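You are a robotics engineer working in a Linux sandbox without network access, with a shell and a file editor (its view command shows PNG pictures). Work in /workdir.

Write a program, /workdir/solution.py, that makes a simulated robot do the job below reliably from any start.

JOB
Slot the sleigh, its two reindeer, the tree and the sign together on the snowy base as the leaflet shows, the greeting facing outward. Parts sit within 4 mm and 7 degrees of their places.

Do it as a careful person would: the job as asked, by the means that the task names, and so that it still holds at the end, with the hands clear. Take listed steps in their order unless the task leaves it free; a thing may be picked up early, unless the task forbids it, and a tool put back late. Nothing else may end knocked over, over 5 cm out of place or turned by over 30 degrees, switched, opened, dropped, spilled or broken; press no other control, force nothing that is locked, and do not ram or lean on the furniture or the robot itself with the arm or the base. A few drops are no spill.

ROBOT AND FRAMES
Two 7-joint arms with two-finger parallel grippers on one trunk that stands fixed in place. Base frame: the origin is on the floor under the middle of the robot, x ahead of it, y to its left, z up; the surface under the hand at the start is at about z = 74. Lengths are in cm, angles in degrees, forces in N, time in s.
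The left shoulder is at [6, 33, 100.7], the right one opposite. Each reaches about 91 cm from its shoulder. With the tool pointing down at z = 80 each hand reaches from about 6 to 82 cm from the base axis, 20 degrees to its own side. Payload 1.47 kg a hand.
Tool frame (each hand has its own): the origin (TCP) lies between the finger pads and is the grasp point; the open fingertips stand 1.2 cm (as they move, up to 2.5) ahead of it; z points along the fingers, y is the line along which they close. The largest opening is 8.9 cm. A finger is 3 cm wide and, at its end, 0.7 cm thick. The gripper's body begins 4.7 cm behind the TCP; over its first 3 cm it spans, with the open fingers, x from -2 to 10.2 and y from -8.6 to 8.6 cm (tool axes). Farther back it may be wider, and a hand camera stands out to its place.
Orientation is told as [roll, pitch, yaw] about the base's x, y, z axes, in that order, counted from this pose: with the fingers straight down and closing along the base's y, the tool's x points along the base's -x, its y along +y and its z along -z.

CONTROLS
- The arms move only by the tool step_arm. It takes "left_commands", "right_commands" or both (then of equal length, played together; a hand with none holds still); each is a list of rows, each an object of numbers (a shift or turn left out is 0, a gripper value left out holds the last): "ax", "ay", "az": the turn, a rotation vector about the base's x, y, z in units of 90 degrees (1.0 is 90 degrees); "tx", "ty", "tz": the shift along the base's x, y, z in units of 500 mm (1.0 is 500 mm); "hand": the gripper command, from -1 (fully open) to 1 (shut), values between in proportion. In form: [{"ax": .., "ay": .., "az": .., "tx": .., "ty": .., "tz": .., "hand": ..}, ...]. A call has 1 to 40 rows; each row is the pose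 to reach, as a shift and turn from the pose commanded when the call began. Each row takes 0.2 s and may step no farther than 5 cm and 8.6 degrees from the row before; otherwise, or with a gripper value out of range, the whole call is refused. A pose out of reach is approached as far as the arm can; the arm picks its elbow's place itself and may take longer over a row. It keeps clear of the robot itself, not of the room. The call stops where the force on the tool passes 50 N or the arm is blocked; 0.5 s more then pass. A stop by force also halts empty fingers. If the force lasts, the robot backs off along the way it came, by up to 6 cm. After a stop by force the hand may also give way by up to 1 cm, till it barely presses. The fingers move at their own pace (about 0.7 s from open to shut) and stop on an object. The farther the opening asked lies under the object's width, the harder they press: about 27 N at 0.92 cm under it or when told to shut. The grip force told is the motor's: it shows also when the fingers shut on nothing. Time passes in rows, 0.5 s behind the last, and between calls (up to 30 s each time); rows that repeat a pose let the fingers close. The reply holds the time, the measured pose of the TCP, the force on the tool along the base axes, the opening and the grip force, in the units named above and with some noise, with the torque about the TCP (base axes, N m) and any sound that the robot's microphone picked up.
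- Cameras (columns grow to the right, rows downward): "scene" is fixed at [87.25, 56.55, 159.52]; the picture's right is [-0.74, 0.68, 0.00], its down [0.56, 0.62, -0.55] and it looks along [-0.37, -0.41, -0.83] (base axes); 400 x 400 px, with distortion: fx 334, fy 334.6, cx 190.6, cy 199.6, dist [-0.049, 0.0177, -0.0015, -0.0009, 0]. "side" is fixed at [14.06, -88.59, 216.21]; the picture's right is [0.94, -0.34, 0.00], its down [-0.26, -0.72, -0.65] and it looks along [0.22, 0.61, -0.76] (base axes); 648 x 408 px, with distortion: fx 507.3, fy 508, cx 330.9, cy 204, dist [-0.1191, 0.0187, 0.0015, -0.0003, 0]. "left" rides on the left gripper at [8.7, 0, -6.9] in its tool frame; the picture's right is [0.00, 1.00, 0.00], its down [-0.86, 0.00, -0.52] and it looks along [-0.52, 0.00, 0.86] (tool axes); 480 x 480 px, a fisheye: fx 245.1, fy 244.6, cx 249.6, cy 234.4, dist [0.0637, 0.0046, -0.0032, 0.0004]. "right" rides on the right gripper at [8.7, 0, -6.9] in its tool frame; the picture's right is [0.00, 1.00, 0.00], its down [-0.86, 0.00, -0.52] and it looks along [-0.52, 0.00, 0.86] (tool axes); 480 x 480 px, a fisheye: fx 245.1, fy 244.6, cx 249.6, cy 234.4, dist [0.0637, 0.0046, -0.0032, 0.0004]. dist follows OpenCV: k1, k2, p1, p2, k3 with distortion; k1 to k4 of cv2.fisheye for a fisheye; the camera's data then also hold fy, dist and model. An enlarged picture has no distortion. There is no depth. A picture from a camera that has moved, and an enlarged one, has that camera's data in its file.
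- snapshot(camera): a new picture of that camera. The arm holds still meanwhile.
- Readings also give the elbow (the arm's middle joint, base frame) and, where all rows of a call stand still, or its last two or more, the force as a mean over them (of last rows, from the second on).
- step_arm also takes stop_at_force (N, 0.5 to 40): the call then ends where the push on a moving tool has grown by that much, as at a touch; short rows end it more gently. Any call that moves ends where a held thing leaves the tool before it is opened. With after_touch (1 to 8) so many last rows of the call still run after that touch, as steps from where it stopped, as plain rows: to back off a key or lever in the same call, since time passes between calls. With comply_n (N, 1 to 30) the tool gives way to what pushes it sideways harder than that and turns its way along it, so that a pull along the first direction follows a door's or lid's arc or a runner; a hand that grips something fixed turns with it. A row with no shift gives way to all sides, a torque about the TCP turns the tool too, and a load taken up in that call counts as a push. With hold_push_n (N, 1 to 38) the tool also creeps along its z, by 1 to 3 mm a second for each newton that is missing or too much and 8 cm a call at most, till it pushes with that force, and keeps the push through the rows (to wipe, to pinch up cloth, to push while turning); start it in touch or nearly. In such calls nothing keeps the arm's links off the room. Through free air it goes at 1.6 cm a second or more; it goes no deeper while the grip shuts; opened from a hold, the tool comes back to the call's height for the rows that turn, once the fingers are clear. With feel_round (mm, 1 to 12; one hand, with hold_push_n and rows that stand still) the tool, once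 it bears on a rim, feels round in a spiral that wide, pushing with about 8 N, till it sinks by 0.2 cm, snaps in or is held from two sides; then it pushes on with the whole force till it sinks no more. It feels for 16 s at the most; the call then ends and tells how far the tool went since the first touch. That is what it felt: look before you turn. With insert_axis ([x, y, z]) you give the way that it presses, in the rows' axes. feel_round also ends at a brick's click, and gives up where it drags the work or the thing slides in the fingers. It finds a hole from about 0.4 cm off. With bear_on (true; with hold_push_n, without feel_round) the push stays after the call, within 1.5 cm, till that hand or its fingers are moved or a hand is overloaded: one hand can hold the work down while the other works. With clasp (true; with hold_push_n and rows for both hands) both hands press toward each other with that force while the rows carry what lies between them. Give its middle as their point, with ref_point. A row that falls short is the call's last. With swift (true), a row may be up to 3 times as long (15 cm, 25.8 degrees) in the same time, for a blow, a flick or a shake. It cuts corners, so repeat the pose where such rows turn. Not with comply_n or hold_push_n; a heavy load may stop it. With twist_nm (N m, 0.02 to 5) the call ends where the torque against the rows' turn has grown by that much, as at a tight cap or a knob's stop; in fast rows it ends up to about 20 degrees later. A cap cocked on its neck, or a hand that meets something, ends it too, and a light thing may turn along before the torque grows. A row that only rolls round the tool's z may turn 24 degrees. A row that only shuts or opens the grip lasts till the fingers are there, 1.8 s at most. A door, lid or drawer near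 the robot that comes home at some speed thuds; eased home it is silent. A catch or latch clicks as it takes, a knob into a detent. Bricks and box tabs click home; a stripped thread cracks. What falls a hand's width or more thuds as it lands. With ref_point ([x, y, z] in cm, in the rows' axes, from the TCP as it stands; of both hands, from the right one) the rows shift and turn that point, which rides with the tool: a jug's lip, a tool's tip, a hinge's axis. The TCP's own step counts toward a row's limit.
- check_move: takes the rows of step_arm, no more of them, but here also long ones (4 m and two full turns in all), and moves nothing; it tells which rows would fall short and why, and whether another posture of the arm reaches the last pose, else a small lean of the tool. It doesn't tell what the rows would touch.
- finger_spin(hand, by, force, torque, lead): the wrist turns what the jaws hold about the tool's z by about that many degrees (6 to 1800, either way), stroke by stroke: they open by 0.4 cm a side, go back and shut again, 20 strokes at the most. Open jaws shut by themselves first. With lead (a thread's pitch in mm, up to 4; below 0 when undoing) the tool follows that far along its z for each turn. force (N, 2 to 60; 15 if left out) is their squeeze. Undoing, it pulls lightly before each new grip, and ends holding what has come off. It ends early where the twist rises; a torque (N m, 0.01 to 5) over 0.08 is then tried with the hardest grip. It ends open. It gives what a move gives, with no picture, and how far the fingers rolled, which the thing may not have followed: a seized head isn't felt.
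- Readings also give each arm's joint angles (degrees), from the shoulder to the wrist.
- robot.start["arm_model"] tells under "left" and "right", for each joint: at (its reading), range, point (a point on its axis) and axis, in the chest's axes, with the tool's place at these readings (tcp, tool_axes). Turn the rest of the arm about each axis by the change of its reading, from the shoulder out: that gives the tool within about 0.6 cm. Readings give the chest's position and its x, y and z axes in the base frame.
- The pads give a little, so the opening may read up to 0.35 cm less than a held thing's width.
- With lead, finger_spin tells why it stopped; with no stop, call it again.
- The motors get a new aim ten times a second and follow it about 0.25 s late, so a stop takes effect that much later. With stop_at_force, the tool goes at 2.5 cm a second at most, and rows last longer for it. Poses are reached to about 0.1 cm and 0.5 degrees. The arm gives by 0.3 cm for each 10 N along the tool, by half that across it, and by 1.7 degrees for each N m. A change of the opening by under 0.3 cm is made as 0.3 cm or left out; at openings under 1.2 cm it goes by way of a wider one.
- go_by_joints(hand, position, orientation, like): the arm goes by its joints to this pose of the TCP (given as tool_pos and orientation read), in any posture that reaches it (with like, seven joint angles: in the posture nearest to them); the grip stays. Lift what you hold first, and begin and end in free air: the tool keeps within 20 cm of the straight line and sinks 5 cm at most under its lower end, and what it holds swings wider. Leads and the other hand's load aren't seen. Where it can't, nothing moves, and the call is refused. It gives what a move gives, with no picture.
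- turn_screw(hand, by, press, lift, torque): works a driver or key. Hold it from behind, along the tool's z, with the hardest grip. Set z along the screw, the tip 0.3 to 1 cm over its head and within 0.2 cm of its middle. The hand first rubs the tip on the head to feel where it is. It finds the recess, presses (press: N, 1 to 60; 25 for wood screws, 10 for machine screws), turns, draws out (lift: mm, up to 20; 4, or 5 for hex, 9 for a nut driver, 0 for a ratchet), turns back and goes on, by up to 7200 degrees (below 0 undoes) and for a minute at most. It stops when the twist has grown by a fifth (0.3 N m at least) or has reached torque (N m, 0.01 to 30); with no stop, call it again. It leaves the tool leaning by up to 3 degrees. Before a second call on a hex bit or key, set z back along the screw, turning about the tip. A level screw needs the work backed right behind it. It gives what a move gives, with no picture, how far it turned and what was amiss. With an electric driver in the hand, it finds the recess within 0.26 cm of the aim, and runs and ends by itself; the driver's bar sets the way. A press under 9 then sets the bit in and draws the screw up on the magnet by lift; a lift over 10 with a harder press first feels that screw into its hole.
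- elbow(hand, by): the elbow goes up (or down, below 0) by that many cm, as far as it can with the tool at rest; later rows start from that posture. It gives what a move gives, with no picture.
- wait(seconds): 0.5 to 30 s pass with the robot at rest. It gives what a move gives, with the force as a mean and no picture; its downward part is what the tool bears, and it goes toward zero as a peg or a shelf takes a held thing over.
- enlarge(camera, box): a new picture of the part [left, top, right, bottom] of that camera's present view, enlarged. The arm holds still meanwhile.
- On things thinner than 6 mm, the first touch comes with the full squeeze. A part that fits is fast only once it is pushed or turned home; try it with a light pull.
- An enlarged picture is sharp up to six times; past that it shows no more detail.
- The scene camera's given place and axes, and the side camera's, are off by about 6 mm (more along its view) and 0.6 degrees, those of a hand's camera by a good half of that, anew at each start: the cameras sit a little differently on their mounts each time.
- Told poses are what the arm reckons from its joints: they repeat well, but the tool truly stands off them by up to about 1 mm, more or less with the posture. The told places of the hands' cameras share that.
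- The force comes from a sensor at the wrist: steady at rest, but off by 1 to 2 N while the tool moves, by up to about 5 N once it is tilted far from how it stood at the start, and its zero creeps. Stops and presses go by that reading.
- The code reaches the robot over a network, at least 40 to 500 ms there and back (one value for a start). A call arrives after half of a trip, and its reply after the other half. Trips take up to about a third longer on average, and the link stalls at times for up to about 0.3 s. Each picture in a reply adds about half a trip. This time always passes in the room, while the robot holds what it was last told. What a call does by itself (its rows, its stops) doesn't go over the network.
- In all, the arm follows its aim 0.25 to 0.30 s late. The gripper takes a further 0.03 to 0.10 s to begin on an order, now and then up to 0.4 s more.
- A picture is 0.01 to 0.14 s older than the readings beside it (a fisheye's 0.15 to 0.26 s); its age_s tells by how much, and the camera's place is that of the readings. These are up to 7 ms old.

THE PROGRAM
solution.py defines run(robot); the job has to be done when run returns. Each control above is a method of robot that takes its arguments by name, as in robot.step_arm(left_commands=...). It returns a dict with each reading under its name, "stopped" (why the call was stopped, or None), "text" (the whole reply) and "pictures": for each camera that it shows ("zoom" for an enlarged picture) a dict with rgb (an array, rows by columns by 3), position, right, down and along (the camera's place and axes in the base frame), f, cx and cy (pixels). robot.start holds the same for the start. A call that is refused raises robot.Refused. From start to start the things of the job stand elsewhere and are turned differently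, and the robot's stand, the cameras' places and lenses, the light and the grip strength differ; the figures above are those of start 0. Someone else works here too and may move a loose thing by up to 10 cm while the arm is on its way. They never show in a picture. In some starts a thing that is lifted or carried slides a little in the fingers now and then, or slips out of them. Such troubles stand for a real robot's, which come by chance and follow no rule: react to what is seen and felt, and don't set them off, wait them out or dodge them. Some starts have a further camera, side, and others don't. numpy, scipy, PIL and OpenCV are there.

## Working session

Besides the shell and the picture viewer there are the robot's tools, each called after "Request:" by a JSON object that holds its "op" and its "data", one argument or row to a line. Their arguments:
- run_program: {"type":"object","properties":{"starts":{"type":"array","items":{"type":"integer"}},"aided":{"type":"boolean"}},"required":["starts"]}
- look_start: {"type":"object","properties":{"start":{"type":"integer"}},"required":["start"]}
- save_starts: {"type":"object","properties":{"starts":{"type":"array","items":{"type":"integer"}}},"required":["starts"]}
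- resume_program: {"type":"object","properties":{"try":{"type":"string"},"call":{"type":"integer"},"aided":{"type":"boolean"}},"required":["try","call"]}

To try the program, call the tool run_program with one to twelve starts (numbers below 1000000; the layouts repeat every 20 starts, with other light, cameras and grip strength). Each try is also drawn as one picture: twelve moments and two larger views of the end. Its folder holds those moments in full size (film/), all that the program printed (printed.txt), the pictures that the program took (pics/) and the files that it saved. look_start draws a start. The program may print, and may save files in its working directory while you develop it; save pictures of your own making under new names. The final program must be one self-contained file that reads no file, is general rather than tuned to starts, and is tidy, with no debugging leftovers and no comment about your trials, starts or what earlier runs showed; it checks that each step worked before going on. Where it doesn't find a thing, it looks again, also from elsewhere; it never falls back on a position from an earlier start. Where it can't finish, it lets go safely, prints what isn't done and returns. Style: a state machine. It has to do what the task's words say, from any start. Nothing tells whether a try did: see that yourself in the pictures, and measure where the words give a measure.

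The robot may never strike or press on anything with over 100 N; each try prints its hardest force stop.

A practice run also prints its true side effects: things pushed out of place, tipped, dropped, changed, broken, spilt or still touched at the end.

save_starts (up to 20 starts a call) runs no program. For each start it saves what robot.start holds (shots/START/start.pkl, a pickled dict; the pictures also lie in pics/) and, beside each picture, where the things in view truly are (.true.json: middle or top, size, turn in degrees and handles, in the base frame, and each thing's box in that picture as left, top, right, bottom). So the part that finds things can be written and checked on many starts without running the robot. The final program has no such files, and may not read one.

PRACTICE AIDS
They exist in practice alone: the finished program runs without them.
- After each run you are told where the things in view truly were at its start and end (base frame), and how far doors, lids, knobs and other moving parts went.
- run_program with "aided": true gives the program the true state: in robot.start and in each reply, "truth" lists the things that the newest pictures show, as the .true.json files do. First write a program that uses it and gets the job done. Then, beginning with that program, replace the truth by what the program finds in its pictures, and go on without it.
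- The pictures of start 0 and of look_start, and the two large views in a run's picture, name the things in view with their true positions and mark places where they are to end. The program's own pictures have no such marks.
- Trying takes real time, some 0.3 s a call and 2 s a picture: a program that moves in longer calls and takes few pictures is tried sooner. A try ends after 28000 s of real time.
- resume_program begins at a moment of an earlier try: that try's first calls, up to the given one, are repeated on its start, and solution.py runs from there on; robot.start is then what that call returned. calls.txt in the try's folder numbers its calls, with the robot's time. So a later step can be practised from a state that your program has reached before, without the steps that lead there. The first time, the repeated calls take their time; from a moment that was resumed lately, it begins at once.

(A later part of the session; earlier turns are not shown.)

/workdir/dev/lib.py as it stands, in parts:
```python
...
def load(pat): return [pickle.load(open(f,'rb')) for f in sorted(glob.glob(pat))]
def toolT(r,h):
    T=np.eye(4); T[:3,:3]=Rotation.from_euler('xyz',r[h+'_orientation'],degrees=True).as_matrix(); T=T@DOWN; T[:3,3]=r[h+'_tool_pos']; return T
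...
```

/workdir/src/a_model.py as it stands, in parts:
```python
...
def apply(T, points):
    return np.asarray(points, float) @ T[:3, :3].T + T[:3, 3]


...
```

View /workdir/tmp/a.png

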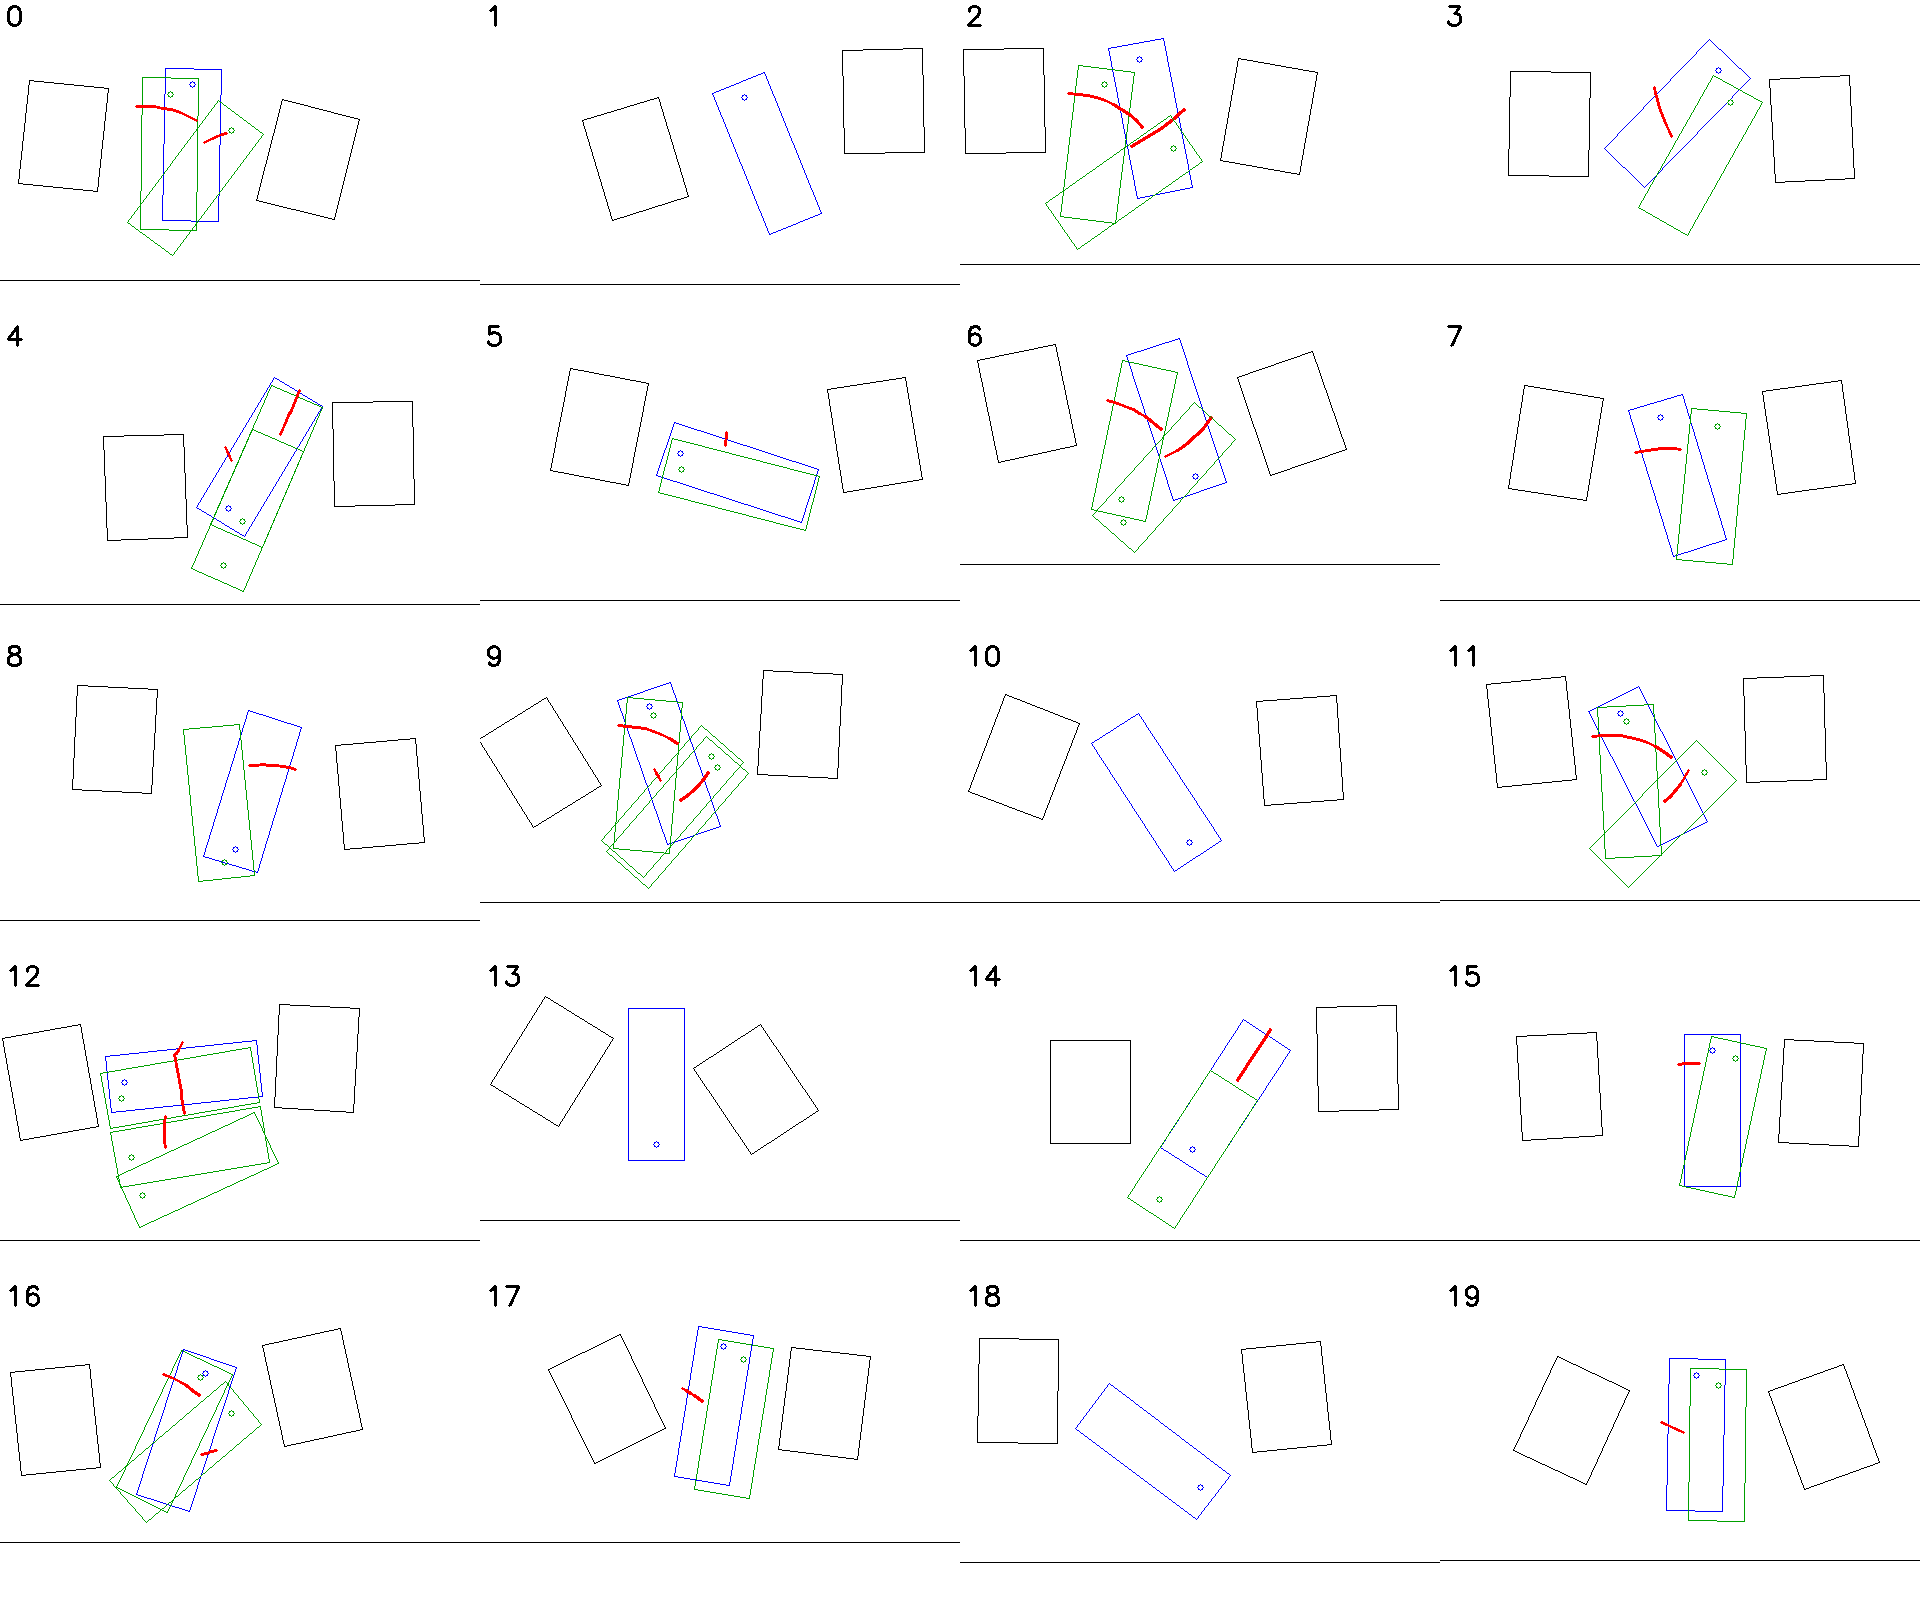

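View /workdir/start0/pics/000_scene.png

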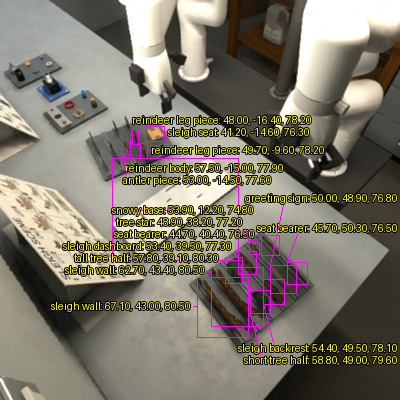

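```bash
cd /workdir; export PYTHONDONTWRITEBYTECODE=1; cat > dev/t6.py <<'E'
from lib import *
for i in range(0,20,4):
    s=pickle.load(open(f'shots/{i}/start.pkl','rb'))
    for h in('left','right'):
        p=s['pictures'][h]; print(i,h,apply(inv(toolT(s,h)),p['position']),p['position'],s[h+'_tool_pos'],s[h+'_orientation'],p['right'],s[h+'_joint angles'][6])
for p in load('runs/008_start0/p*.pkl')[:12]:
    r=p['read']; h=min(('left','right'),key=lambda h:np.linalg.norm((toolT(r,h)@CAMERA_MOUNT)[:3,3]-p['position'])); print(p['name'],apply(inv(toolT(r,h)),p['position']),p['position'],p['f'])
E
python dev/t6.py; cut -c1-420 runs/008_start0/printed.txt | head -70; ls runs/008_start0 runs/008_start0/pics | head -60; sed -n 80,200p solution.py
```

```text
0 left [ 8.666  0.059 -6.98 ] [ 34.61  37.55 115.6 ] [43.3, 37.5, 108.65] [0.2, -0.2, -0.1] [0.001 1.    0.003] 152.8
0 right [ 8.63  0.04 -7.05] [ 37.43  -4.45 106.94] [46.06, -4.49, 99.89] [0.0, 0.0, 0.0] [-0.002  1.     0.   ] -144.2
4 left [ 8.71 -0.04 -6.95] [ 35.26  14.41 110.45] [43.97, 14.45, 103.5] [0.0, 0.0, 0.0] [-0.001  1.    -0.   ] -145.6
4 right [ 8.722 -0.02  -6.985] [ 32.74 -27.49 116.4 ] [41.45, -27.47, 109.4] [0.0, 0.1, 0.0] [-0.001  1.    -0.   ] -137.4
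8 left [ 8.75   0.025 -6.96 ] [ 36.28  22.7  115.11] [45.03, 22.69, 108.15] [0.0, 0.0, 0.1] [-0.  1.  0.] -153.1
8 right [ 8.72   0.055 -7.05 ] [ 46.41 -23.32 105.76] [55.13, -23.36, 98.71] [0.0, 0.0, 0.1] [-0.001  1.     0.001] -143.7
12 left [ 8.71   0.025 -6.96 ] [ 33.9   32.22 109.55] [42.61, 32.21, 102.59] [0.0, 0.0, 0.1] [-0.     1.     0.001] -159.4
12 right [ 8.64   0.015 -7.02 ] [ 43.7   -9.18 109.55] [52.34, -9.18, 102.53] [0.0, 0.0, 0.1] [-0.001  1.     0.001] -150.3
16 left [ 8.67   0.045 -6.94 ] [ 40.11  41.55 106.16] [48.78, 41.49, 99.22] [0.0, 0.0, -0.1] [ 0.002  1.    -0.001] 151.3
16 right [ 8.7   0.03 -7.  ] [ 37.03  -7.24 111.55] [45.73, -7.27, 104.55] [0.0, 0.0, 0.0] [-0.     1.    -0.001] -147.2
hover [ 8.718  0.028 -6.97 ] [49.73 20.91 91.49] 603.6
hover [ 8.749 -0.005 -7.012] [53.66 20.98 91.49] 603.6
res [ 8.727  0.012 -6.995] [43.73 31.14 95.37] 775.1
res [ 8.618  0.064 -6.975] [36.31 12.27 96.97] 780.7
   pre [ 0.6 -0.2  0.1] [ 0.1 -0.1  0. ] F [0.  0.  0.1] [0.0, -0.01, 0.0] 9.4 []
   grip [ 0.5  0.6 -0.1] [-0.  -0.1 -0. ] F [-0.   0.8  0.3] [0.02, -0.03, -0.05] 10.4 []
   hover 0.15 [ 0.6  1.1 10.4] [0.1 0.  0.3] F [-0.1  0.  -0.1] [0.01, 0.01, 0.01] 24.3 []
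   down [0.4 0.6 7.5] [0.1 0.  0.2] F [ 0.1 -0.4  0.5] [-0.04, 0.01, 0.02] 25.9 ["stopped in row 4 (left hand): the force on the tool changed by as much as was asked; the commanded pose now lies on the row's line, as far along as the tool got"]
   hover 0.10 [ 0.2 -0.  10.7] [-0.3 -0.5 -0.3] F [-0.2  0.3 -0.1] [-0.06, 0.03, 0.0] 30.9 []
   down [ 0.  -0.3  7.2] [-0.2 -0.4 -0.2] F [ 0.2 -0.5 -0.1] [-0.02, 0.0, -0.02] 32.5 ["stopped in row 4 (left hand): the force on the tool changed by as much as was asked; the commanded pose now lies on the row's line, as far along as the tool got"]
   hover 0.06 [-0.3  1.1 10.1] [-0.6 -0.   0.3] F [-0.1  0.  -0.2] [0.0, 0.02, 0.0] 37.6 []
   down [-0.8  1.2  8.4] [-0.6 -0.1  0.3] F [ 0.2 -0.1  0.3] [-0.01, -0.04, 0.0] 39.0 ["stopped in row 4 (left hand): the force on the tool changed by as much as was asked; the commanded pose now lies on the row's line, as far along as the tool got"]
   hover 0.04 [-0.5  0.9 10.4] [-0.2  0.3  0.2] F [ 0.1 -0.2 -0.2] [0.03, -0.01, 0.01] 44.0 []
   down [-0.3  0.   7. ] [-0.1  0.3  0.3] F [ 0.3 -0.6  0.3] [-0.03, 0.0, -0.02] 45.6 ["stopped in row 4 (left hand): the force on the tool changed by as much as was asked; the commanded pose now lies on the row's line, as far along as the tool got"]
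   hover -0.04 [ 0.8 -0.  10.5] [ 0.2 -0.  -0.2] F [-0.2 -0.1 -0.4] [0.02, 0.03, 0.0] 50.7 []
   down [ 0.8 -0.3  5.2] [ 0.1 -0.1 -0.1] F [-0.2  0.9  0.4] [0.05, -0.06, -0.05] 52.1 []
   hover -0.07 [-0.1  0.5  9.9] [ 0.2 -0.  -0.2] F [ 0.1 -0.1  0. ] [0.01, -0.01, 0.0] 57.1 []
   down [-0.5  0.2  7.1] [ 0.2 -0.  -0.2] F [ 0.1 -0.3 -0.2] [-0.01, 0.01, -0.02] 58.6 ["stopped in row 4 (left hand): the force on the tool changed by as much as was asked; the commanded pose now lies on the row's line, as far along as the tool got"]
   hover 0.00 [-0.2  0.3 11.3] [0.2 0.  0.3] F [ 0.2  0.2 -0.1] [-0.02, -0.03, 0.02] 63.6 []
   down [-0.4  0.3  7.2] [0.2 0.1 0.3] F [0.4 0.3 0.1] [-0.02, 0.0, 0.01] 65.2 ["stopped in row 4 (left hand): the force on the tool changed by as much as was asked; the commanded pose now lies on the row's line, as far along as the tool got"]
   touch [0.  1.3 8.5] [-0.2 -0.3 -0.2] F [0.1 0.3 0.2] [-0.03, -0.02, 0.0] 67.5 ["stopped in row 4 (left hand): the force on the tool changed by as much as was asked; the commanded pose now lies on the row's line, as far along as the tool got"]
   feel [ 1.4  0.1 -1. ] [ 0.6 -0.4  0.2] F [-0.7 -0.4  0.4] [-0.02, -0.11, 0.03] 72.0 ['the left tool went since the first touch: [-0.17, -0.1, -0.93]', 'stopped in row 2 (left hand): it sank and bears again, or is held from two sides; the commanded pose is now the measured one']
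   push [ 0.9 -0.  -1. ] [ 0.6 -0.5  0.2] F [-0.4 -0.2  3.6] [0.01, 0.16, 0.02] 73.0 []
   push [ 0.7  0.2 -1. ] [ 0.6 -0.5  0.2] F [3.9 0.  8.5] [0.02, 0.17, 0.02] 74.0 []
   push [ 0.7  0.1 -1. ] [ 0.6 -0.4  0.2] F [ 4.9  0.3 10.7] [0.01, 0.19, 0.01] 75.0 []
   push [ 0.7  0.1 -1. ] [ 0.6 -0.4  0.1] F [ 6.2  0.2 13.9] [0.06, -0.06, 0.01] 76.0 []
   open [ 0.8  0.2 -1. ] [ 0.5 -0.4  0.2] F [ 0.1 -0.1  0.1] [0.01, 0.0, 0.0] 77.9 []
short left [51.493 14.72  89.505] [ 0.023 -0.04   0.565  0.002  0.1    0.004]
   pre [-0.2  0.4  0.1] [-0.3 -0.1 -0.1] F [ 0.1 -0.2 -0. ] [-0.02, -0.01, 0.0] 86.7 []
   grip [-0.1  0.1  0.1] [-0.3 -0.1 -0. ] F [ 0.1 -0.8 -0. ] [-0.01, 0.04, -0.05] 87.9 []
   touch [-0.4  1.1  8.4] [0.  0.1 0.2] F [ 0.3 -0.2  0.1] [-0.06, -0.01, -0.01] 96.0 ["stopped in row 4 (left hand): the force on the tool changed by as much as was asked; the commanded pose now lies on the row's line, as far along as the tool got"]
   hold [-0.5  0.4  7.7] [ 0.  -0.   0.1] F [ 1.7 -0.1  3.9] [-0.06, -0.03, 0.0] 97.3 []
   slide [-0.5  0.4  7.7] [ 0.  -0.   0.1] F [ 1.9 -0.2  3.9] [-0.06, -0.06, 0.0] 98.3 []
   slide [-0.5  0.4  7.7] [ 0.  -0.   0.2] F [ 1.  -0.1  2.6] [-0.04, -0.05, 0.0] 99.3 []
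   slide [ 0.  -0.2  6.5] [0.  0.1 0.1] F [ 0.   0.1 -0.3] [-0.05, 0.03, -0.01] 100.3 []
   slide [-0.1 -0.9  3.5] [-0.1  0.2  0.1] F [0.8 0.4 0.3] [-0.02, 0.06, 0.01] 101.3 []
   push [ 0.  -0.7  2.5] [-0.1  0.1  0.1] F [0.5 0.1 0.1] [0.0, 0.02, 0.01] 102.3 []
   push [-0.1 -0.7  0.2] [-0.1  0.1  0.1] F [ 0.1  0.3 -0.2] [-0.04, 0.0, 0.0] 103.3 []
   push [-0.2 -1.  -0.3] [-0.2  0.2  0.1] F [2.4 1.3 1.7] [0.05, 0.12, 0.02] 104.3 []
   push [ 0.1 -0.9 -0.3] [-0.1  0.1  0.1] F [2.9 1.  4.1] [0.0, 0.01, 0.02] 105.3 []
   push [ 0.2 -0.9 -0.4] [-0.1 -0.   0.1] F [4.2 1.1 6.5] [0.02, -0.02, 0.02] 106.3 []
   push [ 0.2 -1.1 -0.4] [-0.2 -0.   0.1] F [ 8.4  2.1 11.6] [0.11, -0.05, 0.01] 107.3 []
   push [ 0.2 -1.  -0.5] [-0.1 -0.   0.1] F [ 6.5  1.6 12.1] [0.06, -0.12, -0.01] 108.3 []
   push [ 0.1 -0.9 -0.5] [0.  0.1 0.1] F [ 8.9  1.8 16.8] [0.06, 0.01, 0.0] 109.3 []
   pull [ 0.1 -0.9 -0.5] [0.  0.1 0.1] F [ 6.4  1.6 12. ] [0.03, -0.11, 0.0] 110.3 []
   pull [ 0.1 -0.9 -0.6] [-0.1  0.1  0.1] F [4.  1.1 7. ] [0.04, -0.24, 0.01] 111.3 []
   pull [ 0.1 -0.8 -0.6] [-0.1  0.1  0.1] F [1.4 1.  4.2] [0.01, 0.24, 0.02] 112.4 []
   push [ 0.  -0.8 -0.7] [0.  0.1 0.1] F [0.5 0.5 0.5] [-0.04, -0.03, 0.01] 113.8 ["stopped in row 4 (left hand): the force on the tool changed by as much as was asked; the commanded pose now lies on the row's line, as far along as the tool got"]
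   open [ 0.  -0.8 -0.8] [-0.1  0.1  0.1] F [0.1 0.1 0.1] [-0.02, 0.0, 0.02] 114.8 []
   pre [-0.3 -0.7  0.1] [-0.5  0.  -0. ] F [ 0.4 -0.1  0.1] [-0.05, 0.0, 0.01] 123.8 []
   grip [-0.4 -0.5  0.2] [-0.5  0.  -0. ] F [0.2 0.4 0.4] [-0.08, -0.04, -0.01] 124.8 []
   hover [-0.  -0.1 32.6] [0.2 0.2 0.1] F [ 0.1 -0.2  0.1] [-0.02, -0.03, 0.01] 135.8 []
   push [-0.1 -0.1 29.5] [0.2 0.2 0.1] F [ 0.3 -0.4  0.1] [-0.05, -0.05, 0.01] 136.7 []
   push [ 0.6 -0.6 27.3] [0.2 0.2 0.1] F [ 0.4 -0.   0.1] [-0.06, 0.0, 0.01] 137.5 []
   push [ 0.2 -0.4 23.8] [0.2 0.2 0.1] F [0.3 0.2 0.2] [-0.04, -0.01, 0.02] 138.3 []
   push [ 0.2 -0.4 20.7] [0.2 0.2 0.1] F [ 0.3 -0.1  0.1] [-0.04, 0.0, 0.01] 139.1 []
   push [ 0.2 -0.4 17.7] [0.2 0.2 0.1] F [0.2 0.1 0.1] [-0.03, -0.01, 0.01] 139.9 []
   push [ 0.6 -0.1 14.3] [0.2 0.2 0.1] F [ 0.3 -0.2  0.1] [-0.04, -0.02, 0.01] 140.7 []
   push [-0.1 -0.4 11.1] [0.2 0.2 0.1] F [ 0.3 -0.1 -0. ] [-0.04, 0.0, 0.0] 141.5 []
   push [ 0.1 -0.3  9. ] [0.2 0.2 0.1] F [ 0.3 -0.   0.1] [-0.05, 0.01, 0.0] 142.3 []
   push [ 0.3 -0.2  5.5] [0.2 0.2 0.1] F [ 0.2 -0.2  0.2] [-0.03, -0.03, 0.01] 143.1 []
   push [ 0.1 -0.2  2.4] [0.2 0.2 0.1] F [ 0.3 -0.2 -0. ] [-0.05, -0.01, 0.01] 143.9 []
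   push [-0.4 -0.5  0.1] [0.2 0.2 0.1] F [ 0.3 -0.   0.1] [-0.03, 0.0, 0.01] 144.7 []
   push [-0.6 -0.3 -0.2] [0.2 0.  0.2] F [ 0.9 -2.5  6.6] [-0.1, 0.03, -0.01] 145.5 []
   open [-0.7 -0.4 -0.2] [0.2 0.2 0.1] F [ 0.4 -0.1  0.2] [-0.05, 0.01, 0.01] 147.0 []
short left [49.488 12.225 89.235] [ 0.018 -0.065  0.325  0.    -0.    -0.396]
   pre [-0.2 -0.3  0.1] [-0.1 -0.4 -0.3] F [ 0.1 -0.3 -0. ] [-0.02, -0.04, 0.01] 155.0 []
   grip [-0.2 -0.2  0.1] [-0.1 -0.4 -0.2] F [ 0.3 -0.2 -0.1] [-0.05, -0.02, -0.05] 156.0 []
   hover [-0.2 -0.1 33.4] [ 0.  -0.2  0. ] F [ 0.2 -0.2  0.2] [-0.03, -0.01, 0.0] 166.4 []
   push [-0.3  0.1 30.2] [-0.1 -0.2  0. ] F [ 0.2 -0.3  0.2] [-0.01, -0.03, 0.0] 167.3 []
   push [-0.3  0.2 27.6] [ 0.  -0.2  0. ] F [ 0.2 -0.2  0.1] [-0.03, -0.02, 0.01] 168.1 []
   push [-0.2  0.1 24.4] [ 0.  -0.2  0. ] F [ 0.1 -0.2  0.3] [-0.01, -0.02, 0.0] 168.9 []
   push [-0.1  0.3 21.3] [ 0.  -0.1  0. ] F [ 0.1 -0.1  0.2] [-0.02, 0.0, 0.0] 169.8 []
   push [-0.3  0.1 18.3] [ 0.  -0.1  0. ] F [ 0.2 -0.2  0.1] [-0.03, -0.01, 0.01] 170.6 []
runs/008_start0:
calls.txt
film
film.png
p000_hover.pkl
p001_hover.pkl
p002_res.pkl
p003_res.pkl
pics
printed.txt
solution.py

runs/008_start0/pics:
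000_left.json
000_left.png
000_right.json
000_right.png
000_scene.json
000_scene.png
000_side.json
000_side.png
132_zoom.json
132_zoom.png
163_zoom.json
163_zoom.png
181_zoom.json
181_zoom.png
183_zoom.json
183_zoom.png
def euler(R): return [float(a) for a in Rot.from_matrix(R@R0).as_euler('xyz',degrees=True)]
def jump(x,h,p,R,seed):
    K=Kin(x.r.start,h); q=K.ik(TT(R,p),np.radians(seed),200)
    x.last=x.r.go_by_joints(hand=h,position=[float(a) for a in p],orientation=euler(R),like=[float(a) for a in np.degrees(q)])
    print('jump',h,np.degrees(q).round(),x.last[h+'_joint angles'],x.err(h,p,R),x.last['t'],x.last['stopped'])
def tiles(x,h,P,name,size=90):
    U=np.array([x.pix(h,p) for p in P]); lo=U.min(0); hi=U.max(0)
    n=np.maximum(1,np.ceil((hi-lo-10)/(size-10))).astype(int)
    for j in range(n[1]):
        for i in range(n[0]):
            c=(lo+hi)/2+(np.array([i,j])-(n-1)/2)*(size-10); c=np.clip(c,size/2,480-size/2)
            x.zoom(h,[c[0]-size/2,c[1]-size/2,c[0]+size/2,c[1]+size/2],name)
def app(T,P): return np.asarray(P,float)@T[:3,:3].T+T[:3,3]
def run(robot):
    x=X(robot); h='left'
    L=TT(rv([0,0,-95.7]),[56.133,44.274,75.3]); B=TT(rv([0,0,-1.196]),[53.779,12.215,75.615])@TT(np.eye(3),[0.01,-.043,0])
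    x.move('right',[42,-20,100],ori(0,0,0))
    def st(tag,T):
        r=x.last; e=np.linalg.inv(T)@x.pose(h); print('  ',tag,(e[:3,3]*[10,10,-10]).round(1),lg(e[:3,:3]).round(1),'F',(T[:3,:3].T@r[h+'_wrist_force']*[1,1,-1]).round(1),r[h+'_wrist_torque'],r['t'],[l for l in r['text'].split('\n') if not l.startswith(('left','right','chest','t:'))])
    def go(T,**kw): x.move(h,T[:3,3],T[:3,:3],**kw)
    def up(T,d,y=0): return TT(T[:3,:3],T[:3,3]+[0,0,d]+T[:3,1]*y)
    def fine(T,n=5):
        for i in range(n):
            e=x.err(h,T[:3,3],T[:3,:3]); l=T[:3,:3].T@e[:3]
            if abs(l[1])<.016 and abs(l[0])<.05 and abs(e[3:]).max()<.25: break
            x.rows(h,e[:3],e[3:],hold=0)
    def pick(u,v,gx,tip):
        G=TT(R0,[gx,0,tip+2.5]); T=L@TT(np.eye(3),[u,v,0])@G
        x.move(h,np.r_[x.pose(h)[:2,3],95],hand=.7); go(up(T,95-T[2,3])); go(T,step=2.5); fine(T,1); st('pre',T); x.grip(h,1); st('grip',T)
        Gm=np.linalg.inv(L@TT(np.eye(3),[u,v,0]))@x.pose(h); G=TT(rv([0,lg(Gm[:3,:3]@R0.T)[1],0])@R0,Gm[:3,3]*[1,0,1])
        go(up(T,95-T[2,3]),step=2); return G
    def down(T,d,f):
        x.last=robot.step_arm(**{h+'_commands':[dict(tz=-d*i/4/50) for i in range(1,5)]},stop_at_force=f)
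    G=pick(-.5,6.6,.3,4.3)
    T=B@TT(np.eye(3),[-2.6,2.5,-.9])@G
    go(up(T,12)); go(up(T,1.3))
    for off in (.15,.1,.06,.04,-.04,-.07,0):
        go(up(T,1.1,off)); fine(up(T,1.1,off)); st('hover %.2f'%off,T); down(T,.6,3); st('down',T)
    go(up(T,1.1,.15)); down(T,.6,2); st('touch',T)
    x.last=robot.step_arm(left_commands=[{}]*2,hold_push_n=10,feel_round=3); st('feel',T)
    for i in range(4): x.rows(h,np.array([0,0,-.15]),np.zeros(3),stop_at_force=15); st('push',T)
    x.grip(h,.7); st('open',T); go(up(T,8))
    G=pick(-.5,11,.3,4.3)
    T=B@TT(np.eye(3),[-2.6,-2.5,-.9])@G
    go(up(T,12)); go(up(T,1.1,.1)); down(T,.6,2); st('touch',T)
    y=T[:3,1]
    x.last=robot.step_arm(left_commands=[{}]*3,hold_push_n=3); st('hold',T)
    for i in range(4):
        x.last=robot.step_arm(left_commands=[dict(tx=-y[0]*k*.025/50,ty=-y[1]*k*.025/50) for k in (1,2)],hold_push_n=3); st('slide',T)
    for i in range(8): x.rows(h,np.array([0,0,-.15]),np.zeros(3),stop_at_force=15); st('push',T)
    for i in range(3): x.rows(h,np.array([0,0,.2]),np.zeros(3),stop_at_force=15); st('pull',T)
    down(T,1,15); st('push',T)
    x.grip(h,.7); st('open',T); go(up(T,8))
    for u,bx in((-5,-4.3),(5,-.3)):
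        G=pick(u,-11,0,1.0)
        T=B@TT(rv([0,0,-90]),[bx,0,2.1])@G
        go(up(T,12)); go(up(T,3.3)); fine(up(T,3.3)); st('hover',T)
        x.zoom(h,[170,120,330,300],'hover')
        for i in range(12): x.rows(h,np.array([0,0,-.3]),np.zeros(3),stop_at_force=8,hold=0); st('push',T)
        x.grip(h,.7); st('open',T); go(up(T,8))
    x.move(h,[47,22,90],ori(0,-10,-70)); x.zoom_at(h,app(B,[-2.6,0,3]),140,'res')
    x.move(h,[45,12.3,90],ori(0,0,0)); x.zoom_at(h,app(B,[-2.6,0,3]),140,'res')
```

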